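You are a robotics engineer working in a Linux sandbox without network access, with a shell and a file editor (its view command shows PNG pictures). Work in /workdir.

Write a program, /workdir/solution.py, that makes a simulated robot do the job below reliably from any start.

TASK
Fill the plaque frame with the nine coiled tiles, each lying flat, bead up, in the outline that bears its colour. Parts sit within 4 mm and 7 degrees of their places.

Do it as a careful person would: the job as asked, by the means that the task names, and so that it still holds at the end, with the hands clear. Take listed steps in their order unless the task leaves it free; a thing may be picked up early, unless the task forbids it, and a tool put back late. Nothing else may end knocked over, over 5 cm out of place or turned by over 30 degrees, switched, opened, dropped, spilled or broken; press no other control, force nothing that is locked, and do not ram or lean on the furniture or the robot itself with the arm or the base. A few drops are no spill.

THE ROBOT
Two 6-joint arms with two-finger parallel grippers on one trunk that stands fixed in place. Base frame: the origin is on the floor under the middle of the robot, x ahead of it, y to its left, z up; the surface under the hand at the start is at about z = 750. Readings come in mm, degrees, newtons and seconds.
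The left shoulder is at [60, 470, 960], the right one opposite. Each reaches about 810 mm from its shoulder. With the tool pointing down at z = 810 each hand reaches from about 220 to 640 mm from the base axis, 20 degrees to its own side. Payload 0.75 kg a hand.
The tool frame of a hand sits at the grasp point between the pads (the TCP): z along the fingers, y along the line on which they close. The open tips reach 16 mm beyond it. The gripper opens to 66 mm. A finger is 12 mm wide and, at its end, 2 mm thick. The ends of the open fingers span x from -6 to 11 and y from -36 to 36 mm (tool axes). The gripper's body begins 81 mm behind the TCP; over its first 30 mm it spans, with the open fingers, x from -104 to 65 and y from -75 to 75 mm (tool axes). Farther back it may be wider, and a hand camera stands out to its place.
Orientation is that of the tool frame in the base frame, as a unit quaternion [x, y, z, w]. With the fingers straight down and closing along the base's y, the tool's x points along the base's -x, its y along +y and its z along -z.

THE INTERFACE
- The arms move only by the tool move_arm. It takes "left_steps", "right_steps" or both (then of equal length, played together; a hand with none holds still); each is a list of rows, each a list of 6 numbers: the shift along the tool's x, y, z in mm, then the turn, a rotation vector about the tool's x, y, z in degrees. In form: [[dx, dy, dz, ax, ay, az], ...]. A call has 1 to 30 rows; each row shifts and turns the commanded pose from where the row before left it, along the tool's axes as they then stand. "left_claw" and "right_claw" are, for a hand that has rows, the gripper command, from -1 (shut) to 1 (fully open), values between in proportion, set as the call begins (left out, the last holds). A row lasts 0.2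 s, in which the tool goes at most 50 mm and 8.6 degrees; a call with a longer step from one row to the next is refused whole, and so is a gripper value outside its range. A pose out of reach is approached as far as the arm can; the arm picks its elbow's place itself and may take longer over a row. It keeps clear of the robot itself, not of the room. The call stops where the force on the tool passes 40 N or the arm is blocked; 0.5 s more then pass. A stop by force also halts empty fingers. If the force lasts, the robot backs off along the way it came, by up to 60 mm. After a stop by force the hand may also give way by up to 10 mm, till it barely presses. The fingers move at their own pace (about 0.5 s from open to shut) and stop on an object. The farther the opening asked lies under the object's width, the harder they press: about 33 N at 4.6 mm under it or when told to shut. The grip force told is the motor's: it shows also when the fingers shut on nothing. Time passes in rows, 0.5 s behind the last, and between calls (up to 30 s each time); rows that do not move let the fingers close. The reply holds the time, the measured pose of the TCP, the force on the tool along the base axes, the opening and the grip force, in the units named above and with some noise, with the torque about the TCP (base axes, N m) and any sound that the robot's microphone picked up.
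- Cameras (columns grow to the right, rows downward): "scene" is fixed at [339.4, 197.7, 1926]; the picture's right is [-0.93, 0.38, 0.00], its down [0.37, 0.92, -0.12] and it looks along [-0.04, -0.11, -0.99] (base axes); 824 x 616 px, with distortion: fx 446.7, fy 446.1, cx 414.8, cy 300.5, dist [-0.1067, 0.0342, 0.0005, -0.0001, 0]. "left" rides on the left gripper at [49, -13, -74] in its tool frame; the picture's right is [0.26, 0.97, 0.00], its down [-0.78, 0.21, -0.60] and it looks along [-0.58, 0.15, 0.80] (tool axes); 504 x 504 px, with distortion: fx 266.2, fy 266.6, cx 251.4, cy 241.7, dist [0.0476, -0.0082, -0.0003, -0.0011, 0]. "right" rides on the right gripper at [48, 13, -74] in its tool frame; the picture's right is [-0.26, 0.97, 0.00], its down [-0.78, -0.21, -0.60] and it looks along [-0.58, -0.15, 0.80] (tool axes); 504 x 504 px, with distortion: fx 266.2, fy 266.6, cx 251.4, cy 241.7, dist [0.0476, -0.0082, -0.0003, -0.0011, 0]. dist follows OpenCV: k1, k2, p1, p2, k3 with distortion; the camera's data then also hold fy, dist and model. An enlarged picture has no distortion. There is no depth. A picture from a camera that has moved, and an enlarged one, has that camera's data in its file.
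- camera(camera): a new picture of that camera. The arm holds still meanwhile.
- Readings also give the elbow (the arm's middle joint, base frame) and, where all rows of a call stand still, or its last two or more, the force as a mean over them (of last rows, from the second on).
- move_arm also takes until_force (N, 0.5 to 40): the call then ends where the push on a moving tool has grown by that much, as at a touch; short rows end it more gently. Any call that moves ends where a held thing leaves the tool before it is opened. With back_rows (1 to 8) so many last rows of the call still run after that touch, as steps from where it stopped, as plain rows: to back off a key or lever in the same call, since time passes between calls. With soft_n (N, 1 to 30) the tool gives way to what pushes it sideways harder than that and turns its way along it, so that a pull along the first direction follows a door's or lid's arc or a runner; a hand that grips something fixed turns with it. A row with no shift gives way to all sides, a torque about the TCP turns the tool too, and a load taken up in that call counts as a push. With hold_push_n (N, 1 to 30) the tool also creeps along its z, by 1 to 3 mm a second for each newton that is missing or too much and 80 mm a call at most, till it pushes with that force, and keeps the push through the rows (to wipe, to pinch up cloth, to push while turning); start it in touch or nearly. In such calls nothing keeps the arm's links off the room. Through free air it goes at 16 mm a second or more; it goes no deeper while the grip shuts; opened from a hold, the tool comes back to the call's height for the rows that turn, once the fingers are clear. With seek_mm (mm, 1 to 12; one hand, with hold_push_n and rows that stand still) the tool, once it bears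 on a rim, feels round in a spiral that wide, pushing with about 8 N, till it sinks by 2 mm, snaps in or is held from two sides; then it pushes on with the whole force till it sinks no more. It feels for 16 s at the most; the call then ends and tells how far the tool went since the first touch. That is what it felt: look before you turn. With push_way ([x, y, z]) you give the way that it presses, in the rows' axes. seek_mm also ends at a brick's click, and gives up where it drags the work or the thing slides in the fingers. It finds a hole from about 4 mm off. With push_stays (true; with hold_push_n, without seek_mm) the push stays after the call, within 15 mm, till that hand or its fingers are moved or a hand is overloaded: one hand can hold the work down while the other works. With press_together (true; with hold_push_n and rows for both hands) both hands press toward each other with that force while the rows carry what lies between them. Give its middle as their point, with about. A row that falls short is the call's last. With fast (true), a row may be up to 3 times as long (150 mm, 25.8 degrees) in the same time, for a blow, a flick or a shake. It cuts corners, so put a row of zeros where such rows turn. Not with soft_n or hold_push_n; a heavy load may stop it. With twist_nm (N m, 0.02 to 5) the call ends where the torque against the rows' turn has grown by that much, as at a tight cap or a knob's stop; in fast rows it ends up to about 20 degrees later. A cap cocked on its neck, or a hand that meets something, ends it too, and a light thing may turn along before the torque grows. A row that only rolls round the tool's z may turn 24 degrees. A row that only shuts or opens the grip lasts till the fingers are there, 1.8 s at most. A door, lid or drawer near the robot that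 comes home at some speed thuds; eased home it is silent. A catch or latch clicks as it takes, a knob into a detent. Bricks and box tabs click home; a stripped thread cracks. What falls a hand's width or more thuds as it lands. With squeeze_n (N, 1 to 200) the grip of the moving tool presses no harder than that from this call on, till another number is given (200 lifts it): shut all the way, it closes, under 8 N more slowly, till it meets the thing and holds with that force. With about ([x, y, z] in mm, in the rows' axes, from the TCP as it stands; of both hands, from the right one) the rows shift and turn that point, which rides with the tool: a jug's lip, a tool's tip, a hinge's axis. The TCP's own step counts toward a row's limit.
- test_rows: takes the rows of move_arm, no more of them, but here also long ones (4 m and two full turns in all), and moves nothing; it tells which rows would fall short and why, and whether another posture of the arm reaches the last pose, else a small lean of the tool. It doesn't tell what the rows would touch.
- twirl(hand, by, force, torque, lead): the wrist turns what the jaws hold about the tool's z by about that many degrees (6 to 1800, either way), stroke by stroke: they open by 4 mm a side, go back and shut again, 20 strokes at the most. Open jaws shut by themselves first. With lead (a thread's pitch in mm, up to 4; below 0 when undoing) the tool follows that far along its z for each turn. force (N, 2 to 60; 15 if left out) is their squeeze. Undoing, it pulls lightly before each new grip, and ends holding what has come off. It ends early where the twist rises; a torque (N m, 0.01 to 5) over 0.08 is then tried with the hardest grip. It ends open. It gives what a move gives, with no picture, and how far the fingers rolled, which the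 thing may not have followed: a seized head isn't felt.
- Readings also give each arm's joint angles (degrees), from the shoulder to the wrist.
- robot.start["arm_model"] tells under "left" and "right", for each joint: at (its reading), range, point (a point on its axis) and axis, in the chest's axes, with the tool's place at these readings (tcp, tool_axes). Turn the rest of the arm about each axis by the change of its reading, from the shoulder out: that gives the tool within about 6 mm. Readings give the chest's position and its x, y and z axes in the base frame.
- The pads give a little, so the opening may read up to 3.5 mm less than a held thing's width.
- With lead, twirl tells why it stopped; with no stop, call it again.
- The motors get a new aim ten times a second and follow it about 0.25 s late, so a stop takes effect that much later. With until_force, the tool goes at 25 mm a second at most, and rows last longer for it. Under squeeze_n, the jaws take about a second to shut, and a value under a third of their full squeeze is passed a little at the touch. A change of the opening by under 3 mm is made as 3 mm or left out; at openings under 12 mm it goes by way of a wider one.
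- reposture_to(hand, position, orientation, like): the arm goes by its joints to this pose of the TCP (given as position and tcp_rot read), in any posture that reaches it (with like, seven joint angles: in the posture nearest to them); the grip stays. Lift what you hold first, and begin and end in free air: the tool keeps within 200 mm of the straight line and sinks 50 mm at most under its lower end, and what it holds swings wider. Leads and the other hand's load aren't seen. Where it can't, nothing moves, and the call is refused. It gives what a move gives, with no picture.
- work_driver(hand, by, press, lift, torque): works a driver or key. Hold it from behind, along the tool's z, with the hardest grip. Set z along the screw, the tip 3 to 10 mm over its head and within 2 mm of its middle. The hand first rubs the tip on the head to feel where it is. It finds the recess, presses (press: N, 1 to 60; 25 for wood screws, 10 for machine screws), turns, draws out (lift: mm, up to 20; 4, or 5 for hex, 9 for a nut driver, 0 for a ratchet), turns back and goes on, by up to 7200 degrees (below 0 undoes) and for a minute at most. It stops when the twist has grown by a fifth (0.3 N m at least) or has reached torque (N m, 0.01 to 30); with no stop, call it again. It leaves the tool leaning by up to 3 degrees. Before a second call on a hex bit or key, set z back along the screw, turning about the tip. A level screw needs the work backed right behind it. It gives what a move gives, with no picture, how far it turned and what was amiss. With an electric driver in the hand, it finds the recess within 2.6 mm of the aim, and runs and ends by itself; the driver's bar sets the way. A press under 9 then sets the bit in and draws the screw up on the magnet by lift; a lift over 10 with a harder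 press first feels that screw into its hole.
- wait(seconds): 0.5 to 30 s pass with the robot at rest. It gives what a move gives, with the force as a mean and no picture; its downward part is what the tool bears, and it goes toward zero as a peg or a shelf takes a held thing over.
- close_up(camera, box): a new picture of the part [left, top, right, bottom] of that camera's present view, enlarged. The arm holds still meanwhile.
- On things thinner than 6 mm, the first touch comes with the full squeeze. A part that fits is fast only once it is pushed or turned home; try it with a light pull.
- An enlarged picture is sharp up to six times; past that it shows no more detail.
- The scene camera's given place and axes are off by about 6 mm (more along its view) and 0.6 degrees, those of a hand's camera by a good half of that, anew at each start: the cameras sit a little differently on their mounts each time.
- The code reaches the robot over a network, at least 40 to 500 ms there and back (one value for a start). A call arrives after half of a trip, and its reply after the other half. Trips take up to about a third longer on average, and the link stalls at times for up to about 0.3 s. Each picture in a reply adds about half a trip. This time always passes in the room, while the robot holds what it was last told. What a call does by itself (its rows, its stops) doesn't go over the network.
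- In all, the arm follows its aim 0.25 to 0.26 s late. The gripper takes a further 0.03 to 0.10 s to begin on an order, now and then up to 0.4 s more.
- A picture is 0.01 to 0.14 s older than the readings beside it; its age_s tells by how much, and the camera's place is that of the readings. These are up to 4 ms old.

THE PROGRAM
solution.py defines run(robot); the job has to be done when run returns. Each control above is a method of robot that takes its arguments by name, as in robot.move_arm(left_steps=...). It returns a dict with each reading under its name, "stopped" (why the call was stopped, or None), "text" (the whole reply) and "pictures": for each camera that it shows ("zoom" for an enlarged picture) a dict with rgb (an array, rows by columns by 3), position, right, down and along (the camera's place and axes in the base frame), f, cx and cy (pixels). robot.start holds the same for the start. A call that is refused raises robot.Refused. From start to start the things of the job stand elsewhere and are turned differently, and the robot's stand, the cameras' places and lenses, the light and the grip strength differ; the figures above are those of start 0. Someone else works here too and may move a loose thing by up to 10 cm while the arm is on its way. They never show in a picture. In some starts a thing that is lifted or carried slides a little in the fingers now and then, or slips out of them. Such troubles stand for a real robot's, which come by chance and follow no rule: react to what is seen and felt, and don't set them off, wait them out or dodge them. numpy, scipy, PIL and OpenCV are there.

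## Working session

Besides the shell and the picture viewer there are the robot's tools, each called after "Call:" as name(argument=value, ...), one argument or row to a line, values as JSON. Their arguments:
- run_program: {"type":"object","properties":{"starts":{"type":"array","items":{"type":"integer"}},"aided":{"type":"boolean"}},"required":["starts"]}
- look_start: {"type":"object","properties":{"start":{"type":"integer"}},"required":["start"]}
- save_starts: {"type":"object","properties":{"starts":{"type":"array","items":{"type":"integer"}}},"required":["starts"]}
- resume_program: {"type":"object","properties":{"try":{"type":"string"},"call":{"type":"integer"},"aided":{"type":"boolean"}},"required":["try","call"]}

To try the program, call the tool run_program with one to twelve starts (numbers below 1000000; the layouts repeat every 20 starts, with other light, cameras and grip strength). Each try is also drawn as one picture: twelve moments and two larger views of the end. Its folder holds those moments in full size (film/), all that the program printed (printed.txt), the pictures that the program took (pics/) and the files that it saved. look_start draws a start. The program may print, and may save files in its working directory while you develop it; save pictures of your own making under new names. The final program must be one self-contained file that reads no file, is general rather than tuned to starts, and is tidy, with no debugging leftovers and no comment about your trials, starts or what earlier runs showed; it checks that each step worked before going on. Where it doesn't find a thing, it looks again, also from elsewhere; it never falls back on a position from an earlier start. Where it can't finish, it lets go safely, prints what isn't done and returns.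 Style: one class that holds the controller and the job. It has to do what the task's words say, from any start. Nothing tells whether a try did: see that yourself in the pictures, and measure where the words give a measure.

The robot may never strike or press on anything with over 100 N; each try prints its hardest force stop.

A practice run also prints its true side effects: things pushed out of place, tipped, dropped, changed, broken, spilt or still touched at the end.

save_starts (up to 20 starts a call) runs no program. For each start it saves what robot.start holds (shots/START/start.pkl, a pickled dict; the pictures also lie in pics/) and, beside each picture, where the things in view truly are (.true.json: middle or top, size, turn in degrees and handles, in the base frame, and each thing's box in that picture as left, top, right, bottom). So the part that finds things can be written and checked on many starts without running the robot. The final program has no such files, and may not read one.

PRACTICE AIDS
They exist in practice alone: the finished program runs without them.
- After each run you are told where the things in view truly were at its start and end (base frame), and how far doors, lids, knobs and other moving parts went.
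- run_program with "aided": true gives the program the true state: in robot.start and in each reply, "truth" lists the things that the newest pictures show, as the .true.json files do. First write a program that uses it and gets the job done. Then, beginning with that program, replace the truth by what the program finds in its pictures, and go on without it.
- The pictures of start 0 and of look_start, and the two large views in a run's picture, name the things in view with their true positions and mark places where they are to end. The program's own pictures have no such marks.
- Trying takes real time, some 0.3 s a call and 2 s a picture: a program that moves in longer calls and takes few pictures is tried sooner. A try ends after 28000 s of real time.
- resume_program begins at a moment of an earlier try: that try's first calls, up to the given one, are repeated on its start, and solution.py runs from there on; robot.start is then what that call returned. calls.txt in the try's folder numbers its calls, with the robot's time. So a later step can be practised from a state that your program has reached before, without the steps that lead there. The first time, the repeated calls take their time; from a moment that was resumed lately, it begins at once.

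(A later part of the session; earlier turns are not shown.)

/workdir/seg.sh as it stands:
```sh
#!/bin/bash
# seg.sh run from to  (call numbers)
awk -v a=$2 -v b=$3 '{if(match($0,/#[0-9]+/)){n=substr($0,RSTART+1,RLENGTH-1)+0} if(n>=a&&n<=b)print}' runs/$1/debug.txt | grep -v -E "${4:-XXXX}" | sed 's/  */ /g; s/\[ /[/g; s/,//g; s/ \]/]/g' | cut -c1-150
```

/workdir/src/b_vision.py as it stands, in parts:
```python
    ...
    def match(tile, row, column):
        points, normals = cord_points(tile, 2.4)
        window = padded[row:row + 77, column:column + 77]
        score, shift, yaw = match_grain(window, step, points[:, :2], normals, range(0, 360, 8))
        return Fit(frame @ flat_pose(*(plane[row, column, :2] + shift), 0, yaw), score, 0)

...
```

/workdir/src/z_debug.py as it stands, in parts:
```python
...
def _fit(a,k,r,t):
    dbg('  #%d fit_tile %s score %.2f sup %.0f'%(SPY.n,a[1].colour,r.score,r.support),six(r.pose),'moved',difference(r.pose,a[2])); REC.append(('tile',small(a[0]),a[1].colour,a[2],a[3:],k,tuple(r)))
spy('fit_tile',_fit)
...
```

Call:
run_program(
  starts=[1,3,4,7,9,18],
  aided=true,
)

```text
start 1: the program crashed; ended at 710 s after 478 calls; force stops 0; side effects: none; picture: runs/019_start1/film.png
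truly, at the start (base frame, mm): plaque frame middle [435.0, 90.0, 758.0], turned -90.0 degrees; coiled tile middle [495.0, 527.0, 770.0], turned -79.0 degrees; coiled tile middle [355.0, -361.0, 770.0], turned 129.0 degrees; coiled tile middle [471.0, 276.0, 770.0], turned -102.0 degrees; coiled tile middle [461.0, -88.0, 770.0], turned 167.0 degrees; coiled tile middle [373.0, 417.0, 770.0], turned 55.0 degrees; coiled tile middle [351.0, -243.0, 770.0], turned -88.0 degrees; coiled tile middle [334.0, 298.0, 770.0], turned 110.0 degrees; coiled tile middle [489.0, -234.0, 770.0], turned -7.0 degrees; coiled tile middle [500.0, 447.0, 770.0], turned -178.0 degrees; tile board middle [417.0, -203.0, 754.0], turned -86.0 degrees; flat glue brush middle [595.0, 620.0, 755.0], turned -92.0 degrees; tile board middle [426.0, 382.0, 754.0], turned -92.0 degrees; flat paint brush middle [650.0, 630.0, 755.0], turned -86.0 degrees; fully wound handle middle [635.0, -305.0, 754.0], turned -22.0 degrees; bare cardboard vase middle [665.0, 470.0, 825.0], turned -90.0 degrees
truly, at the end (base frame, mm): plaque frame middle [435.0, 90.0, 758.0], turned -90.0 degrees; coiled tile middle [393.0, 150.0, 770.0], turned -90.0 degrees; coiled tile middle [392.0, 92.0, 770.0], turned -91.0 degrees; coiled tile middle [391.0, 31.0, 770.0], turned -90.0 degrees; coiled tile middle [435.0, 150.0, 770.0], turned -90.0 degrees; coiled tile middle [435.0, 90.0, 770.0], turned -90.0 degrees; coiled tile middle [433.0, 32.0, 770.0], turned -91.0 degrees; coiled tile middle [479.0, 146.0, 770.0], turned -90.0 degrees; coiled tile middle [478.0, 88.0, 771.0], turned -91.0 degrees; coiled tile middle [477.0, 31.0, 770.0], turned -90.0 degrees; lining cloth middle [-28.0, -1009.0, 766.0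], its own corners [[-188.0, -1129.0, 766.0], [110.0, -1142.0, 767.0], [127.0, -898.0, 766.0], [-172.0, -886.0, 766.0]], 100% lying open
truly, parts that move: loaded glue stick slides from -28 (shut) to 72 (open) mm: 0 at the start, 0 to 0 on the way, 0 at the end; glue gun trigger turns from 0 (shut) to 20 (open) degrees: -0 at the start, -0 to -0 on the way, -0 at the end; wire stand turns from 105 (shut) to 0 (open) degrees: 0 at the start, 0 to 0 on the way, 0 at the end
Setback: the blue tile does not go in.
All nine tiles lie in their outlines.
Traceback (most recent call last):
  File "solution.py", line 1547, in run
    dbg('time',time.time()-t); pickle.dump(REC,open('rec.pkl','wb'))
                               ~~~~~~~~~~~^^^^^^^^^^^^^^^^^^^^^^^^^^
_pickle.PicklingError: Can't pickle <class '<run_path>.Tile'>: import of module '<run_path>' failed

start 3: the program crashed; ended at 757 s after 473 calls; force stops 0; side effects: none; picture: runs/019_start3/film.png
truly, at the start (base frame, mm): plaque frame middle [360.0, 174.0, 758.0], turned -91.0 degrees; coiled tile middle [382.0, 625.0, 770.0], turned -99.0 degrees; coiled tile middle [230.0, -265.0, 770.0], turned 100.0 degrees; coiled tile middle [373.0, 376.0, 770.0], turned -100.0 degrees; coiled tile middle [425.0, -90.0, 769.0], turned 50.0 degrees; coiled tile middle [286.0, 601.0, 770.0], turned 93.0 degrees; coiled tile middle [361.0, -242.0, 770.0], turned -123.0 degrees; coiled tile middle [235.0, 497.0, 770.0], turned 172.0 degrees; coiled tile middle [235.0, -28.0, 770.0], turned 160.0 degrees; coiled tile middle [375.0, 473.0, 770.0], turned 94.0 degrees; black ribbon middle [467.0, 201.0, 751.0], its own corners [[447.0, 411.0, 751.0], [447.0, -2.0, 751.0], [517.0, -77.0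, 751.0], [488.0, 502.0, 751.0]], 100% lying open; bare cardboard frame middle [530.0, 175.0, 752.0], turned -95.0 degrees; bare cardboard frame middle [535.0, 45.0, 752.0], turned -82.0 degrees; tile board middle [319.0, -112.0, 754.0], turned -88.0 degrees; loaded glue stick middle [625.0, 299.0, 883.0], slid to 0.0 (shut -28.0, open 72.0); glue gun middle [640.0, 231.0, 827.0], turned -78.0 degrees
truly, at the end (base frame, mm): plaque frame middle [360.0, 175.0, 758.0], turned -91.0 degrees; coiled tile middle [319.0, 235.0, 770.0], turned -91.0 degrees; coiled tile middle [316.0, 178.0, 770.0], turned -91.0 degrees; coiled tile middle [316.0, 116.0, 770.0], turned -90.0 degrees; coiled tile middle [360.0, 234.0, 770.0], turned -91.0 degrees; coiled tile middle [358.0, 176.0, 771.0], turned -90.0 degrees; coiled tile middle [358.0, 117.0, 770.0], turned -90.0 degrees; coiled tile middle [404.0, 231.0, 771.0], turned -90.0 degrees; coiled tile middle [402.0, 173.0, 770.0], turned -90.0 degrees; coiled tile middle [401.0, 115.0, 770.0], turned -91.0 degrees; lining cloth middle [-128.0, -909.0, 766.0], its own corners [[-289.0, -1029.0, 766.0], [10.0, -1042.0, 767.0], [26.0, -798.0, 766.0], [-272.0, -786.0, 766.0]], 100% lying open; sewing desk lid middle [346.0, -961.0, 759.0], turned to -0.0 degrees (shut 0.0, open 100.0); bead jar middle [50.0, -1130.0, 813.0], turned -90.0 degrees
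truly, parts that move: loaded glue stick slides from -28 (shut) to 72 (open) mm: 0 at the start, 0 to 0 on the way, 0 at the end; sewing desk lid turns from 0 (shut) to 100 (open) degrees: -0 at the start, -0 to -0 on the way, -0 at the end; wire stand turns from 105 (shut) to 0 (open) degrees: 0 at the start, 0 to 0 on the way, 0 at the end; glue gun trigger turns from 0 (shut) to 20 (open) degrees: -0 at the start, -0 to -0 on the way, -0 at the end
Setback: the yellow tile does not lie flat.
All nine tiles lie in their outlines.
Traceback (most recent call last):
  File "solution.py", line 1547, in run
    dbg('time',time.time()-t); pickle.dump(REC,open('rec.pkl','wb'))
                               ~~~~~~~~~~~^^^^^^^^^^^^^^^^^^^^^^^^^^
_pickle.PicklingError: Can't pickle <class '<run_path>.Tile'>: import of module '<run_path>' failed

start 4: the program crashed; ended at 782 s after 538 calls; force stops 0; side effects: none; picture: runs/019_start4/film.png
truly, at the start (base frame, mm): plaque frame middle [330.0, 193.0, 758.0], turned -86.0 degrees; coiled tile middle [328.0, 658.0, 770.0], turned 102.0 degrees; coiled tile middle [291.0, -238.0, 770.0], turned 92.0 degrees; coiled tile middle [362.0, 407.0, 770.0], turned -99.0 degrees; coiled tile middle [394.0, -60.0, 770.0], turned -64.0 degrees; coiled tile middle [242.0, 521.0, 770.0], turned -84.0 degrees; coiled tile middle [403.0, -264.0, 770.0], turned 177.0 degrees; coiled tile middle [224.0, 406.0, 770.0], turned -76.0 degrees; coiled tile middle [269.0, 17.0, 770.0], turned -149.0 degrees; coiled tile middle [394.0, 543.0, 770.0], turned 150.0 degrees; tile board middle [329.0, -109.0, 754.0], turned -93.0 degrees; fully wound handle middle [535.0, -205.0, 754.0], turned -22.0 degrees; black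 ribbon middle [467.0, 201.0, 751.0], its own corners [[447.0, 411.0, 751.0], [447.0, -2.0, 751.0], [517.0, -77.0, 751.0], [488.0, 502.0, 751.0]], 100% lying open; bare cardboard frame middle [530.0, 175.0, 752.0], turned -95.0 degrees; loose twine end middle [523.0, -391.0, 752.0]; bare cardboard frame middle [535.0, 45.0, 752.0], turned -82.0 degrees
truly, at the end (base frame, mm): plaque frame middle [330.0, 193.0, 758.0], turned -86.0 degrees; coiled tile middle [286.0, 249.0, 770.0], turned -87.0 degrees; coiled tile middle [287.0, 192.0, 770.0], turned -86.0 degrees; coiled tile middle [291.0, 132.0, 770.0], turned -87.0 degrees; coiled tile middle [328.0, 252.0, 770.0], turned -86.0 degrees; coiled tile middle [330.0, 193.0, 770.0], turned -86.0 degrees; coiled tile middle [333.0, 135.0, 771.0], turned -86.0 degrees; coiled tile middle [371.0, 252.0, 770.0], turned -86.0 degrees; coiled tile middle [374.0, 193.0, 770.0], turned -86.0 degrees; coiled tile middle [376.0, 137.0, 770.0], turned -86.0 degrees; lining cloth middle [-128.0, -909.0, 766.0], its own corners [[-289.0, -1029.0, 766.0], [10.0, -1042.0, 767.0], [26.0, -798.0, 766.0], [-272.0, -786.0, 766.0]], 100% lying open; sewing desk lid middle [346.0, -961.0, 759.0], turned to -0.0 degrees (shut 0.0, open 100.0); tile board middle [311.0, 509.0, 754.0], turned -89.0 degrees
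truly, parts that move: sewing desk lid turns from 0 (shut) to 100 (open) degrees: -0 at the start, -0 to -0 on the way, -0 at the end; loaded glue stick slides from -28 (shut) to 72 (open) mm: 0 at the start, 0 to 0 on the way, 0 at the end; glue gun trigger turns from 0 (shut) to 20 (open) degrees: -0 at the start, -0 to -0 on the way, -0 at the end; wire stand turns from 105 (shut) to 0 (open) degrees: 0 at the start, 0 to 0 on the way, 0 at the end
Setback: the pink tile does not go in.
All nine tiles lie in their outlines.
Traceback (most recent call last):
  File "solution.py", line 1547, in run
    dbg('time',time.time()-t); pickle.dump(REC,open('rec.pkl','wb'))
                               ~~~~~~~~~~~^^^^^^^^^^^^^^^^^^^^^^^^^^
_pickle.PicklingError: Can't pickle <class '<run_path>.Tile'>: import of module '<run_path>' failed

start 7: the program crashed; ended at 508 s after 317 calls; force stops 0; side effects: none; picture: runs/019_start7/film.png
truly, at the start (base frame, mm): plaque frame middle [325.0, 35.0, 758.0], turned -94.0 degrees; coiled tile middle [402.0, 455.0, 770.0], turned -123.0 degrees; coiled tile middle [266.0, -319.0, 770.0], turned -150.0 degrees; coiled tile middle [373.0, 208.0, 770.0], turned -12.0 degrees; coiled tile middle [421.0, -244.0, 769.0], turned -121.0 degrees; coiled tile middle [254.0, 454.0, 770.0], turned 13.0 degrees; coiled tile middle [366.0, -422.0, 770.0], turned -26.0 degrees; coiled tile middle [260.0, 238.0, 770.0], turned -136.0 degrees; coiled tile middle [245.0, -213.0, 770.0], turned -110.0 degrees; coiled tile middle [397.0, 341.0, 770.0], turned -1.0 degrees; black ribbon middle [467.0, 52.0, 751.0], its own corners [[447.0, 262.0, 751.0], [447.0, -152.0, 751.0], [517.0, -227.0, 751.0], [488.0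, 352.0, 751.0]], 100% lying open; bare cardboard frame middle [530.0, 25.0, 752.0], turned -95.0 degrees; tile board middle [317.0, -292.0, 754.0], turned -90.0 degrees; bare cardboard frame middle [535.0, -105.0, 752.0], turned -82.0 degrees; loaded glue stick middle [625.0, 149.0, 883.0], slid to 0.0 (shut -28.0, open 72.0); twine rosette middle [615.0, -110.0, 753.0], turned -90.0 degrees
truly, at the end (base frame, mm): plaque frame middle [325.0, 35.0, 758.0], turned -94.0 degrees; coiled tile middle [288.0, 95.0, 770.0], turned -94.0 degrees; coiled tile middle [282.0, 37.0, 770.0], turned -93.0 degrees; coiled tile middle [278.0, -22.0, 770.0], turned -93.0 degrees; coiled tile middle [329.0, 93.0, 770.0], turned -93.0 degrees; coiled tile middle [323.0, 34.0, 771.0], turned -93.0 degrees; coiled tile middle [320.0, -25.0, 771.0], turned -94.0 degrees; coiled tile middle [373.0, 89.0, 770.0], turned -94.0 degrees; coiled tile middle [368.0, 31.0, 770.0], turned -93.0 degrees; coiled tile middle [362.0, -26.0, 770.0], turned -93.0 degrees
truly, parts that move: loaded glue stick slides from -28 (shut) to 72 (open) mm: 0 at the start, 0 to 0 on the way, 0 at the end; glue gun trigger turns from 0 (shut) to 20 (open) degrees: -0 at the start, -0 to -0 on the way, -0 at the end; wire stand turns from 105 (shut) to 0 (open) degrees: 0 at the start, 0 to 0 on the way, 0 at the end
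All nine tiles lie in their outlines.
Traceback (most recent call last):
  File "solution.py", line 1547, in run
    dbg('time',time.time()-t); pickle.dump(REC,open('rec.pkl','wb'))
                               ~~~~~~~~~~~^^^^^^^^^^^^^^^^^^^^^^^^^^
_pickle.PicklingError: Can't pickle <class '<run_path>.Tile'>: import of module '<run_path>' failed

start 9: the program crashed; ended at 743 s after 493 calls; force stops 0; side effects: none; picture: runs/019_start9/film.png
truly, at the start (base frame, mm): plaque frame middle [458.0, 203.0, 758.0], turned -93.0 degrees; coiled tile middle [529.0, 648.0, 770.0], turned 52.0 degrees; coiled tile middle [384.0, -164.0, 770.0], turned -52.0 degrees; coiled tile middle [506.0, 399.0, 770.0], turned 34.0 degrees; coiled tile middle [559.0, -16.0, 770.0], turned 24.0 degrees; coiled tile middle [379.0, 571.0, 770.0], turned 102.0 degrees; coiled tile middle [568.0, -177.0, 769.0], turned -121.0 degrees; coiled tile middle [394.0, 451.0, 770.0], turned -162.0 degrees; coiled tile middle [432.0, 5.0, 770.0], turned -96.0 degrees; coiled tile middle [531.0, 500.0, 770.0], turned 100.0 degrees; tile board middle [463.0, -130.0, 754.0], turned -91.0 degrees; black ribbon middle [617.0, 201.0, 751.0], its own corners [[597.0, 411.0, 751.0], [597.0, -2.0, 751.0], [667.0, -77.0, 751.0], [638.0, 502.0, 751.0]], 100% lying open; bare cardboard frame middle [680.0, 175.0, 752.0], turned -95.0 degrees; bare cardboard frame middle [685.0, 45.0, 752.0], turned -82.0 degrees
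truly, at the end (base frame, mm): plaque frame middle [457.0, 203.0, 758.0], turned -94.0 degrees; coiled tile middle [422.0, 265.0, 770.0], turned -94.0 degrees; coiled tile middle [414.0, 208.0, 770.0], turned -94.0 degrees; coiled tile middle [412.0, 149.0, 771.0], turned -95.0 degrees; coiled tile middle [560.0, -15.0, 770.0], turned 24.0 degrees; coiled tile middle [456.0, 204.0, 770.0], turned -94.0 degrees; coiled tile middle [454.0, 144.0, 770.0], turned -96.0 degrees; coiled tile middle [503.0, 257.0, 770.0], turned -94.0 degrees; coiled tile middle [500.0, 199.0, 770.0], turned -94.0 degrees; coiled tile middle [496.0, 142.0, 770.0], turned -94.0 degrees; lining cloth middle [22.0, -909.0, 766.0], its own corners [[-139.0, -1029.0, 766.0], [160.0, -1042.0, 767.0], [176.0, -798.0, 766.0], [-122.0, -786.0, 766.0]], 100% lying open; sewing desk top drawer middle [75.0, -940.0, 645.0], slid to 0.0 (shut 0.0, open 340.0)
truly, parts that move: sewing desk top drawer slides from 0 (shut) to 340 (open) mm: 0 at the start, 0 to 0 on the way, 0 at the end; loaded glue stick slides from -28 (shut) to 72 (open) mm: 0 at the start, 0 to 0 on the way, 0 at the end; glue gun trigger turns from 0 (shut) to 20 (open) degrees: -0 at the start, -0 to -0 on the way, -0 at the end
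Setback: no hand can bring the blue tile to its outline.
Setback: no hand can bring the blue tile to its outline.
Setback: no hand can bring the blue tile to its outline.
Setback: no hand can bring the blue tile to its outline.
Setback: no hand can bring the blue tile to its outline.
Setback: no hand can bring the blue tile to its outline.
Setback: no hand can bring the blue tile to its outline.
Setback: no hand can bring the blue tile to its outline.
Setback: the yellow tile does not lie flat.
Not in place: blue.
Traceback (most recent call last):
  File "solution.py", line 1547, in run
    dbg('time',time.time()-t); pickle.dump(REC,open('rec.pkl','wb'))
                               ~~~~~~~~~~~^^^^^^^^^^^^^^^^^^^^^^^^^^
_pickle.PicklingError: Can't pickle <class '<run_path>.Tile'>: import of module '<run_path>' failed

start 18: the program crashed; ended at 691 s after 464 calls; force stops 1, the hardest at 40 N; side effects: none; picture: runs/019_start18/film.png
truly, at the start (base frame, mm): plaque frame middle [378.0, 33.0, 758.0], turned -86.0 degrees; coiled tile middle [461.0, 505.0, 772.0], turned 179.0 degrees; coiled tile middle [361.0, -400.0, 770.0], turned 73.0 degrees; coiled tile middle [438.0, 242.0, 770.0], turned -179.0 degrees; coiled tile middle [339.0, -146.0, 770.0], turned 9.0 degrees; coiled tile middle [311.0, 485.0, 770.0], turned 117.0 degrees; coiled tile middle [455.0, -424.0, 770.0], turned -15.0 degrees; coiled tile middle [296.0, 258.0, 770.0], turned -131.0 degrees; coiled tile middle [285.0, -257.0, 769.0], turned 162.0 degrees; coiled tile middle [416.0, 346.0, 770.0], turned 93.0 degrees; flat glue brush middle [545.0, 570.0, 755.0], turned -92.0 degrees; flat paint brush middle [600.0, 580.0, 755.0], turned -86.0 degrees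; bare cardboard vase middle [615.0, 420.0, 825.0], turned -90.0 degrees; tile board middle [384.0, -292.0, 754.0], turned -93.0 degrees; tile board middle [364.0, 353.0, 754.0], turned -91.0 degrees; red paint pot middle [700.0, 530.0, 773.0], turned -90.0 degrees
truly, at the end (base frame, mm): plaque frame middle [378.0, 32.0, 758.0], turned -87.0 degrees; coiled tile middle [333.0, 89.0, 770.0], turned -87.0 degrees; coiled tile middle [335.0, 29.0, 770.0], turned -87.0 degrees; coiled tile middle [339.0, -30.0, 770.0], turned -87.0 degrees; coiled tile middle [374.0, 90.0, 771.0], turned -86.0 degrees; coiled tile middle [378.0, 30.0, 770.0], turned -87.0 degrees; coiled tile middle [382.0, -27.0, 770.0], turned -87.0 degrees; coiled tile middle [419.0, 89.0, 770.0], turned -87.0 degrees; coiled tile middle [422.0, 34.0, 770.0], turned -87.0 degrees; coiled tile middle [424.0, -23.0, 770.0], turned -86.0 degrees; lining cloth middle [-78.0, -1059.0, 766.0], its own corners [[-238.0, -1179.0, 766.0], [60.0, -1192.0, 767.0], [77.0, -948.0, 766.0], [-222.0, -936.0, 766.0]], 100% lying open
truly, parts that move: loaded glue stick slides from -28 (shut) to 72 (open) mm: 0 at the start, 0 to 0 on the way, 0 at the end; glue gun trigger turns from 0 (shut) to 20 (open) degrees: -0 at the start, -0 to -0 on the way, -0 at the end; wire stand turns from 105 (shut) to 0 (open) degrees: 0 at the start, 0 to 0 on the way, 0 at the end
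Setback: the right arm was stopped (stopped in row 1 (right hand): the force on the tool passed its limit at 40 N (the readings are from after the stop); the commanded pose is now the measured one).
Setback: the blue tile does not go in.
All nine tiles lie in their outlines.
Traceback (most recent call last):
  File "solution.py", line 1547, in run
    dbg('time',time.time()-t); pickle.dump(REC,open('rec.pkl','wb'))
                               ~~~~~~~~~~~^^^^^^^^^^^^^^^^^^^^^^^^^^
_pickle.PicklingError: Can't pickle <class '<run_path>.Tile'>: import of module '<run_path>' failed
```

```bash
cd /workdir && sed -i "s/REC.append(('tile',small(a\[0\]),a\[1\].colour,a\[2\],a\[3:\],k,tuple(r)))/REC.append(('tile',small(a[0]),a[1].colour,a[2],a[3:5],k,tuple(r)))/" src/z_debug.py && cat > b2.py <<'E'
import re,sys
for run in sys.argv[1:]:
    print('=====',run); o=''
    for l in open(f'runs/{run}/debug.txt'):
        l=re.sub(r'\s+',' ',l).replace('[ ','[').replace(',','').strip()
        if 'PLAN' in l:
            m=re.match(r'#(\d+) PLAN (\w+) (\w+) take \[(.*?)\] put \[(.*?)\] (relay )?tilt (\d+)',l); p=m[5].split()
            o+=f"\n#{m[1]} {m[2][:3]} {m[3][0]} ({p[0]},{p[1]} {p[3]},{p[4]}){' RELAY' if m[6] else ''}{' t'+m[7] if int(m[7])>4 else ''} "
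        elif l.startswith('near') and 'False' in l: o+='N'
        elif l.startswith('steer 1.5'): o+='.'
        elif l.startswith('DOWN'): m=re.match(r'DOWN \w+ (\[.*?\]) z \[(.*?)\]',l); o+=f' D{m[1]}z{max(map(float,m[2].split())):.0f} '
        elif l.startswith('NOTFLAT'): o+=' '+l
        elif 'SETBACK' in l: o+=' SB:'+l.split(':',1)[1][:50]
        elif l.startswith('!!'): o+=' !!'+l[3:60]
        elif l.startswith('tips'): o+=l+' '
        elif l.startswith('test'): o+='T'
        elif 'LAID' in l: laid=l
        elif l.startswith('time'): o+='\n'+re.sub(r"'(\w\w)\w*':",r'\1',laid)+' '+l[:9]
    print(o)
E
python3 b2.py 019_start{1,3,4,7,9,18}
```

```text
===== 019_start1
tips [-2.95 1.38 0. ] 0.79 tips [2.95 -0.2 -3. ] 0.60 
#31 gre l (397,19 -8,0) N. D[0.8 -0.1 0.4]z0 
#58 bei l (490,141 0,0) . D[-0.5 0.2 0.2]z1 
#83 pin l (488,17 -17,-14) N. D[1.1 1.5 0.4]z2 
#109 bro l (397,142 5,-6) .. D[-1.1 0. 0.1]z1 
#142 blu r (348,-71 -1,-8) RELAY N
#168 blu l (439,140 5,-14) . D[1.3 3.4 1.1]z8 ... D[0. 1.7 2.1]z6 . D[-1.7 0.9 0.2]z6 .. D[0.3 0.3 1. ]z6  SB: the blue tile does not go in
#270 blu l (438,140 5,-14) .. D[0.2 0.7 1.4]z4 
#312 pur r (350,-69 -6,-5) RELAY TTT
#337 pur l (486,81 -15,0) . D[1.1 0.9 -0.5]z2 
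#362 whi r (439,13 22,-4) N. D[-2.3 -1.6 0.6]z1 
#389 yel r (350,-72 0,0) RELAY 
#412 yel l (392,74 13,-8) . D[-1.4 0.8 -1.2]z4 
#437 red l (444,83 0,0) . D[0.7 2.2 0.8]z5 . D[-1. 0.1 0.2]z4 
#476 LAID {gr [0.6 -1.2 -0.1] be [1.1 1.0 0.2] pi [1.2 1.0 0.1] br [-0.8 -1.2 -0.0] bl [-0.7 0.2 0.5] pu [2.0 0.8 -0.6] wh [-0.2 -0.2 -0.6] ye [-1.1 -0.2 -1.2] re [-0.4 -0.1 0.0]} known 9 time 887.
===== 019_start3
tips [-1.18 1.18 4.33] 0.75 tips [-0.69 -4.81 -11.67] 0.41 tips [-0.69 -5.01 -11.33] 0.51 tips [-0.69 -5.21 -11. ] 0.61 
#45 gre l (310,125 0,0) NN. D[0.6 0. 2.1]z4 
#74 pin l (404,120 0,0) N. D[0.3 0.7 0.4]z3 
#109 bei l (406,249 -8,-1) N.. D[-1. 1.2 0.2]z1 
#143 bro l (314,252 0,0) . D[-2.4 -0.9 0.2]z2 
#169 pur l (401,190 -8,-3) N. D[-0.2 -0.8 1.3]z1 
#203 bei l (406,247 0,0) N.. D[-2. 1.2 0.4]z4 
#238 blu r (281,-3 8,3) RELAY t8 N
#263 blu l (357,248 0,0) .. D[-2.3 -0.2 0.6]z2 
#297 whi r (273,-2 0,0) RELAY 
#319 whi l (353,125 0,0) .. D[-1. 0.4 0.4]z2 
#352 yel r (309,9 -3,-8) RELAY 
#372 yel l (308,185 0,0) .. D[-0.6 -0. -0.9]z6 . D[-2.5 -1.5 -0.2]z4  NOTFLAT 8.8 5.3 SB: the yellow tile does not lie flat
#418 yel l (308,186 0,0) t9 . D[-2. -0.8 0.5]z2 
#442 red l (359,185 0,0) . D[-1.9 -1.4 1.6]z2 
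#471 LAID {gr [0.4 -1.1 0.7] pi [1.3 0.9 0.1] br [-1.0 -1.3 0.1] pu [0.0 -0.8 1.2] be [-0.6 0.7 0.4] bl [-1.0 -0.5 -0.1] wh [-0.8 -0.2 0.7] ye [-2.1 -1.5 -0.0] re [-1.4 -1.9 0.8]} known 9 time 913.
===== 019_start4
tips [0.89 5.3 -1.33] 0.79 tips [2.95 -3.15 -7.33] 0.42 tips [2.95 -3.15 -7.33] 0.51 tips [2.95 -3.35 -7. ] 0.61 
#45 gre l (285,120 0,0) N. D[0.2 -0.5 -0.4]z2 
#73 bei l (347,34 -5,-14) RELAY 
#96 bei l (371,248 0,0) N. D[0.2 1.1 -0.3]z0 
#123 pin l (376,121 6,-5) N.. D[0.5 1.6 1.1]z6 . D[1. 1. -0.2]z7 . D[0.8 0.6 -0.2]z7 . D[-0.7 0.2 -0.3]z7  SB: the pink tile does not go in
#201 pin l (376,122 0,0) t5 . D[0. 0.5 1.1]z5 . D[0.2 1.1 0.2]z6 . D[0.3 1. -0.1]z6 N. D[0.6 -1. 0.1]z3 
#260 bro l (281,248 0,0) . D[-0.4 -0.3 -0.4]z2 
#284 pur l (372,190 0,0) . D[0.3 1.3 -2.4]z4 
#309 blu r (294,1 0,0) RELAY N
#334 blu l (323,246 0,0) . D[-0.8 0.7 0.4]z2 
#360 yel r (289,-6 0,0) RELAY 
#381 yel l (281,178 0,0) N. D[-0.6 -1.5 0.1]z1 
#408 whi r (295,2 0,0) RELAY 
#429 whi l (327,123 0,0) N.. D[-1.1 -0.3 -0. ]z1 
#465 red l (289,3 -8,3) RELAY 
#486 red l (328,185 0,0) . D[-0.5 1.1 -0.8]z5 . D[-0.3 0.9 -0.5]z6 N. D[-0.5 -0.9 -0.2]z2 
#536 LAID {gr [0.2 -1.1 -0.4] be [0.1 0.9 0.0] pi [1.0 0.3 0.1] br [-0.4 -0.1 -0.2] pu [1.9 0.5 0.0] bl [-0.7 1.3 0.4] ye [-0.6 -1.4 -0.0] wh [-0.9 -0.5 -0.1] re [-0.1 -0.9 0.3]} known 9 time 958.
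===== 019_start7
tips [3.84 1.38 -4. ] 0.70 tips [-2.55 -0.98 -2.67] 0.67 
#29 gre l (271,-30 -6,5) N. D[1.3 -1.3 0.5]z2 
#64 bei l (371,86 0,0) . D[-1. -0. -0.1]z1 
#89 pin l (363,-38 -12,-9) N. D[1.9 0.2 0. ]z2 
#115 bro l (281,93 0,0) . D[0.2 -0.9 0.3]z1 
#140 pur r (264,-124 -8,0) RELAY 
#161 pur r (360,23 7,-13) t9 N. D[2. 0.1 0.2]z1 
#190 blu r (319,87 10,-20) t8 .. D[0.9 0.1 0.2]z5 . D[1.7 -1.3 0.2]z4 
#234 yel r (274,30 7,-4) N. D[0.7 -1.3 0.6]z4 
#260 whi r (313,-33 0,0) . D[2.2 -1.4 0.9]z1 
#285 red l (321,25 7,-4) N. D[1.3 -2.2 0.5]z2 
#315 LAID {gr [1.0 -1.0 0.6] be [-0.7 0.8 -0.2] pi [0.5 -0.9 0.9] br [1.6 -1.0 0.2] pu [0.8 0.1 0.7] bl [0.6 0.3 0.8] ye [1.9 -1.1 0.3] wh [1.1 -0.1 0.1] re [0.8 -2.2 0.4]} known 9 time 616.
===== 019_start9
tips [0.89 -1.66 -0.67] 0.67 tips [-2.46 -0.69 -10.33] 0.50 tips [-2.26 -0.69 -10.33] 0.52 tips [-2.26 -0.69 -10.33] 0.58 
#45 gre l (422,148 0,0) NN. D[-1.2 -0.3 -0.2]z1 
#75 bei l (524,260 0,0) ... D[0.2 -1.1 0.1]z0 
#115 pin l (517,139 -8,0) N. D[1. 0.1 0.3]z2 
#142 bro l (433,274 0,0) . D[-0.9 0.6 0.4]z4 
#176 pur l (517,207 -8,-1) . D[0.6 -1. -0. ]z1  SB: no hand can bring the blue tile to its outline SB: no hand can bring the blue tile to its outline SB: no hand can bring the blue tile to its outline SB: no hand can bring the blue tile to its outline SB: no hand can bring the blue tile to its outline SB: no hand can bring the blue tile to its outline SB: no hand can bring the blue tile to its outline SB: no hand can bring the blue tile to its outlineT
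#234 yel r (388,-8 0,-8) RELAY N
#260 yel l (423,205 4,-7) . D[-1.6 -0. -1.5]z5 . D[-0.3 -2. -0.8]z5 . D[-1. -2. -0.8]z5  NOTFLAT 9.8 5.5 SB: the yellow tile does not lie flat
#308 yel l (422,206 1,-8) t10 . D[-1.6 -1.1 0.5]z3 
#333 whi r (426,-8 0,-22) RELAY t10 
#364 whi l (464,144 1,-8) . D[-1.5 -1.6 0.2]z1 
#397 gre l (422,147 0,0) N. D[-1.5 -1.5 -0. ]z2 
#424 yel l (423,206 0,0) N. D[-1.5 -0.4 -1.1]z6 . D[-1.2 -0.5 -1.3]z5 
#462 red l (473,204 0,0) . D[-1.4 -1.6 0.6]z1 
#491 LAID {be [0.1 -1.7 0.2] pi [0.9 0.7 0.0] br [-0.7 0.9 -0.0] pu [1.0 -0.6 -0.1] wh [0.1 1.2 -2.0] gr [-1.5 0.7 -0.7] ye [-0.9 -0.9 -0.3] re [-1.7 -2.1 0.1]} known 9 time 889.
===== 019_start18
tips [-0.49 0.29 -1. ] 0.76 tips [-2.06 0.2 -0. ] 0.77 
#31 gre l (325,-22 -1,-8) NN. D[1.5 -0.4 0.1]z1 
#62 bei l (413,105 0,0) . D[-0.4 -0.4 -0. ]z1 
#87 pin l (420,-19 -13,-8) ..N.. D[2.4 2.1 -0.2]z8 . D[0.1 1.1 0.1]z2 
#149 bro l (322,99 6,-5) t17 . D[0.4 0.4 -0.4]z2 
#175 blu r (289,-122 0,0) RELAY N !!194 move_arm stopped in row 1 (right hand): the force on  SB: the right arm was stopped (stopped in row 1 (righ
#203 blu l (362,99 9,-20) NN. D[0.9 2.3 2.9]z6 .. D[-0.7 1.4 0.3]z6 . D[0.6 0.6 0.4]z6 . D[-0.1 -0.6 0.4]z6  SB: the blue tile does not go in
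#282 blu l (367,101 12,-9) t9 N. D[-0.7 -0.3 -0.1]z1 
#317 pur r (409,41 9,-20) t11 NN. D[-0.6 3.5 -0.5]z9 . D[3. 0.7 -0.2]z-0 
#357 yel r (324,37 8,-1) ... D[1.4 -0.7 0. ]z3 
#398 whi r (369,-20 -2,-8) . D[2.5 1.1 -0.2]z1 
#423 red l (371,39 0,0) N.. D[1.4 -0.6 -0.3]z2 
#462 LAID {gr [1.1 -0.7 0.0] be [2.2 1.1 -0.1] pi [-0.2 0.9 0.4] br [-0.8 -0.9 -0.4] bl [0.8 -0.6 0.5] pu [0.7 0.2 -0.3] ye [1.5 -0.8 -0.4] wh [1.1 1.2 0.1] re [1.5 -0.9 -0.4]} known 9 time 878.
```

```bash
cd /workdir && cat > b3.py <<'E'
import re,sys,ast,numpy as np
np.set_printoptions(precision=1,suppress=True,sign=' ')
F=lambda s:np.array(list(map(float,s.replace(',',' ').split()))); A=[]
for run in sys.argv[1:]:
    D=None
    for l in open(f'runs/{run}/debug.txt'):
        if 'PLAN' in l:
            m=re.match(r'#(\d+) PLAN (\w+) (\w+) take \[(.*?)\] put \[(.*?)\]',l); p=F(m[5]); c,h,n=m[2],m[3],m[1]; D=None
            yaw=p[5]+np.degrees(np.arctan2(p[1]-(470 if h=='left' else -470),p[0]-60))
        elif 'plaque score' in l: py=F(re.search(r'\[(.*?)\]',l)[1])[5]
        elif ' held ' in l: bead=F(re.search(r'bead \[(.*?)\]',l)[1]); sc=l.split()[4]
        elif 'DOWN' in l: m=re.search(r'\[(.*?)\] z \[(.*?)\]',l); D=F(m[1]); z=F(m[2])
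        elif ' grip 0 ' in l: op=l.split()[2]
        elif ' grip 38' in l: g=F(re.search(r'\[(.*?)\]',l)[1])
        elif 'LAID' in l and D is not None:
            L=ast.literal_eval(l[l.index('{'):l.index('}')+1])
            if c in L:
                d=np.array(L[c])-D; a=np.radians(yaw-py); t=np.array([-(np.cos(a)*d[0]+np.sin(a)*d[1]),-np.sin(a)*d[0]+np.cos(a)*d[1],d[2]])
                print(run[9:],n,c[:3],h[0],op,sc,'pl',d[:2],'tool',t,'z%.0f'%z.max()); A.append(np.r_[d[:2],t])
            D=None
print(np.mean(A,0),np.std(A,0))
E
python3 b3.py 019_start{1,3,4,7,9,18} | sed 's/  */ /g; s/\[ /[/g'
```

```text
1 31 gre l 10.6 0.78 pl [0. -0.4] tool [0. -0.4 -0.4] z0
1 58 bei l 10.6 0.83 pl [0.6 0.1] tool [0.6 -0.1 0.6] z1
1 83 pin l 10.2 0.64 pl [0. -0.6] tool [0.4 -0.5 -0.5] z2
1 109 bro l 10.6 0.79 pl [0.4 0.4] tool [0. 0.6 -0.4] z1
1 270 blu l 10.2 0.73 pl [-0.5 -0.3] tool [-0.1 -0.6 -0.9] z4
1 337 pur l 10.6 0.81 pl [1. -0.1] tool [-1. -0.1 -0.1] z2
1 362 whi r 10.2 0.81 pl [-0.5 0.1] tool [0.5 0. -0.6] z1
1 412 yel l 10.2 0.81 pl [0.3 -1. ] tool [-0.8 -0.7 0. ] z4
1 437 red l 10.2 0.75 pl [0.6 -0.2] tool [0.6 0.2 -0.2] z4
3 45 gre l 10.5 0.78 pl [0. -0.9] tool [-0.6 -0.7 -0.5] z4
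3 74 pin l 10.5 0.83 pl [-0.1 -0.3] tool [0.1 -0.3 0.6] z3
3 109 bei l 10.7 0.83 pl [0.3 -0.4] tool [0.2 0.4 0. ] z1
3 143 bro l 10.7 0.76 pl [1.4 0.1] tool [0.1 1.4 -0.1] z2
3 169 pur l 10.5 0.81 pl [0.2 0. ] tool [0.2 0.1 -0.1] z1
3 203 bei l 10.7 0.82 pl [1.3 -0.5] tool [1.3 0.5 0. ] z4
3 263 blu l 10.3 0.81 pl [1.3 -0.2] tool [-0.2 1.3 -0.7] z2
3 319 whi l 10.3 0.84 pl [0.1 -0.6] tool [-0.6 0.1 0.3] z2
3 418 yel l 10.3 0.86 pl [-0.2 -0.4] tool [-0.4 -0.2 -0.2] z2
3 442 red l 10.2 0.76 pl [0.5 -0.5] tool [-0.7 -0.1 -0.8] z2
4 45 gre l 10.8 0.76 pl [-0.1 -0.6] tool [-0.2 -0.6 0.1] z2
4 96 bei l 10.8 0.84 pl [0.3 -0.3] tool [0.3 0.3 0.3] z0
4 201 pin l 10.6 0.81 pl [-1. -0.2] tool [0.5 -0.9 -0.2] z3
4 260 bro l 10.6 0.78 pl [0.3 -0.1] tool [0.3 0. 0.4] z2
4 284 pur l 10.6 0.81 pl [1.2 -0.7] tool [1.2 0.7 1.2] z4
4 334 blu l 10.6 0.79 pl [0.1 0.6] tool [0.6 0.1 0. ] z2
4 381 yel l 10.6 0.80 pl [-0.1 0.1] tool [0.1 0.1 -0.1] z1
4 429 whi l 10.6 0.83 pl [0.2 -0.2] tool [-0.2 0.2 -0.1] z1
4 486 red l 10.3 0.81 pl [0.4 0. ] tool [0. 0.4 0.5] z2
7 29 gre l 10.9 0.74 pl [-0.4 0.2] tool [0.4 -0.1 0.4] z2
7 64 bei l 11.2 0.78 pl [0.7 0.1] tool [0.7 -0.1 1.1] z1
7 89 pin l 10.9 0.72 pl [-1.5 -1.4] tool [2. -0.1 1.1] z2
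7 115 bro l 11.1 0.61 pl [1.7 -0.5] tool [-1.8 0.1 -0.3] z1
7 161 pur r 11.1 0.73 pl [-1.1 0. ] tool [0.6 -1. 0.5] z1
7 190 blu r 10.9 0.78 pl [-1.2 1.6] tool [2. -0.3 0.6] z4
7 234 yel r 11.1 0.82 pl [1.2 0.1] tool [1. -0.7 -0.3] z4
7 260 whi r 10.9 0.81 pl [-1.1 1.3] tool [1.1 -1.3 -0.8] z1
7 285 red l 10.9 0.78 pl [-0.5 0. ] tool [0.4 -0.3 -0.1] z2
9 45 gre l 10.6 0.75 pl [-0.2 -0.4] tool [-0.4 -0.2 0.1] z1
9 75 bei l 10.6 0.85 pl [-0.1 -0.7] tool [0.4 -0.6 0.2] z0
9 115 pin l 10.4 0.81 pl [-0.2 -0.1] tool [0.2 -0.1 0.1] z2
9 142 bro l 10.6 0.81 pl [1.3 -0.2] tool [1.2 0.4 0.7] z4
9 176 pur l 10.4 0.78 pl [0.3 0.2] tool [0.3 -0.1 0.1] z1
9 308 yel l 10.4 0.80 pl [0.2 0.8] tool [0.8 0.3 0.9] z3
9 364 whi l 10.4 0.79 pl [0.7 1.2] tool [1.1 0.9 -0.9] z1
9 397 gre l 10.6 0.76 pl [-0.1 2. ] tool [2. 0.3 -0.7] z2
9 424 yel l 10.4 0.78 pl [0.3 -0.2] tool [-0.3 0.3 1.3] z5
9 462 red l 10.3 0.71 pl [-0.3 -0.5] tool [-0.1 -0.6 -0.5] z1
18 31 gre l 10.6 0.76 pl [-0.5 -0.5] tool [-0.6 -0.4 -0.6] z1
18 62 bei l 10.6 0.82 pl [0.6 0.5] tool [0.6 -0.5 0.5] z1
18 87 pin l 10.4 0.69 pl [-0.4 -0.4] tool [0.5 -0.1 0.1] z2
18 149 bro l 10.6 0.80 pl [-0.6 -0.3] tool [0.3 -0.6 0.2] z2
18 282 blu l 10.4 0.77 pl [1.5 -0.3] tool [1.3 -0.7 0.6] z1
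18 317 pur r 10.4 0.79 pl [-2.4 -0.7] tool [0.2 -2.5 0.1] z-0
18 357 yel r 10.3 0.79 pl [0.1 -0.1] tool [0.1 0.1 -0.4] z3
18 398 whi r 10.3 0.82 pl [-1.5 0.1] tool [-0.4 -1.4 0.3] z1
18 423 red l 10.3 0.80 pl [0.1 -0.3] tool [-0.3 -0.1 0. ] z2
[0.1 -0.1 0.3 -0.1 0. ] [0.8 0.6 0.7 0.6 0.5]
```

```bash
cd /workdir && ./seg.sh 019_start4 130 195 "search_plaque|learn|steer (22|11|6) |near|plaque score" | sed 's/score //; s/ sup [0-9]*//' | head -64
```

```text
 #135 held pink 0.78 bead [1.42 0. 10.3] turned [0.6 -0.03 -4.49] 0.3
 true [386.0 139.0 812.0] -86.0 1 [799.0 825.0]
 #137 held pink 0.79 bead [1.37 0.03 10.63] turned [-0. 0. 0.02] 0.3
 true [379.0 142.0 788.0] -87.0 1 [775.0 801.0]
 #140 held pink 0.80 bead [1.32 0.04 10.9] turned [-0.01 0. 0.06] 0.3
 steer 1.5 [-2.08 0.94 -0.16 0.53 0.22 -0.09]
 true [386.0 143.0 811.0] -86.0 1 [798.0 824.0]
 #145 held pink 0.80 bead [1.29 0.05 11.06] turned [0.01 0. -0.06] 0.3
 true [379.0 141.0 787.0] -86.0 1 [774.0 801.0]
 #148 held pink 0.81 bead [1.27 0.06 11.2] turned [-0.01 0. 0.06] 0.3
 steer 1.5 [-0.07 -0.04 -0.15 -0.17 -0.18 0.04]
 touch [1.29 -1.32 4.13 -0.34 -0.35 -0.27] [-2.7 1.3 11.2]
 true [376.0 138.0 775.0] -85.0 6 [758.0 792.0]
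 #152 held pink 0.79 bead [2.19 -0.02 11.03] turned [0.16 -0. -1.22] 0.3
 DOWN pink [0.5 1.6 1.1] z [5.7 6. 6.3 5.8] room -0.85
 true [385.0 141.0 812.0] -86.0 6 [795.0 829.0]
 #155 held pink 0.80 bead [2.23 -0.01 10.78] turned [0.01 0. -0.06] 0.3
 true [378.0 141.0 787.0] -86.0 6 [770.0 804.0]
 #158 held pink 0.80 bead [2.27 -0.02 10.62] turned [-0.01 0. 0.06] 0.3
 steer 1.5 [0.23 -0.06 0.23 -0.19 0.21 -0.2]
 touch [1.77 -0.6 5.46 -0.22 -0.05 -0.18] [-2.5 1.8 10.3]
 true [376.0 138.0 775.0] -86.0 6 [758.0 792.0]
 #163 held pink 0.80 bead [2.32 -0.09 10.54] turned [0. 0. -0.02] 0.3
 DOWN pink [1. 1. -0.2] z [6.6 6.9 6.8 6.5] room 0.11
 true [386.0 140.0 811.0] -87.0 6 [794.0 828.0]
 #166 held pink 0.79 bead [2.31 -0.03 10.42] turned [0. 0. -0.01] 0.3
 true [378.0 141.0 787.0] -87.0 6 [770.0 804.0]
 #169 held pink 0.79 bead [2.32 -0.04 10.37] turned [-0.01 0. 0.08] 0.3
 steer 1.5 [0.11 -0.31 0.49 0.15 0.27 -0.38]
 touch [1.5 -0.81 5.36 -0.04 0.07 -0.32] [-2.5 2.5 11.1]
 true [376.0 138.0 775.0] -87.0 6 [758.0 792.0]
 #174 held pink 0.80 bead [2.29 -0.2 10.5] turned [0.01 0. -0.03] 0.3
 DOWN pink [0.8 0.6 -0.2] z [6.5 6.6 6.5 6.5] room 0.35
 true [386.0 142.0 812.0] -86.0 6 [795.0 829.0]
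 #177 held pink 0.80 bead [2.28 -0.04 10.4] turned [-0.01 0. 0.07] 0.3
 true [378.0 141.0 787.0] -86.0 6 [770.0 804.0]
 #180 held pink 0.80 bead [2.3 -0.04 10.37] turned [-0.01 0. 0.06] 0.3
 steer 1.5 [0.92 -0.38 1. -0.16 0.49 -0.17]
 touch [0.51 -0.34 4.92 -0.13 0.4 -0.21] [-4.1 2.5 10.4]
 true [375.0 139.0 775.0] -87.0 6 [758.0 792.0]
 #185 held pink 0.79 bead [2.32 -0.08 10.36] turned [-0. 0. 0.03] 0.3
 DOWN pink [-0.7 0.2 -0.3] z [6.4 6.7 6.3 6.1] room 0.81
#185 SETBACK <run_path>.Setback: the pink tile does not go in
 #189 fit_tile green 0.89 [284.82 121.37 758. 0. 0. -87.03] moved [0.02 0.01 0. 0. 0. 0.01]
 #189 fit_tile beige 0.83 [372.12 245.68 757.99 -0. -0.01 -86.67] moved [0.01 0.01 -0.01 -0. -0.01 0.]
 steer 20 [-0.21 -1.45 0.26 -0.09 -0.23 -0.05]
 steer 9 [-0.16 -0.69 1.24 -0.11 -0.35 0.03]
 touch [3.11 0.13 7.7 -0.37 -1.12 -0.13] [-5.2 -2.2 21.1]
 grip 38.0 37.4 [-2.98 0.62 -4.94 0.14 0.9 0.03]
```

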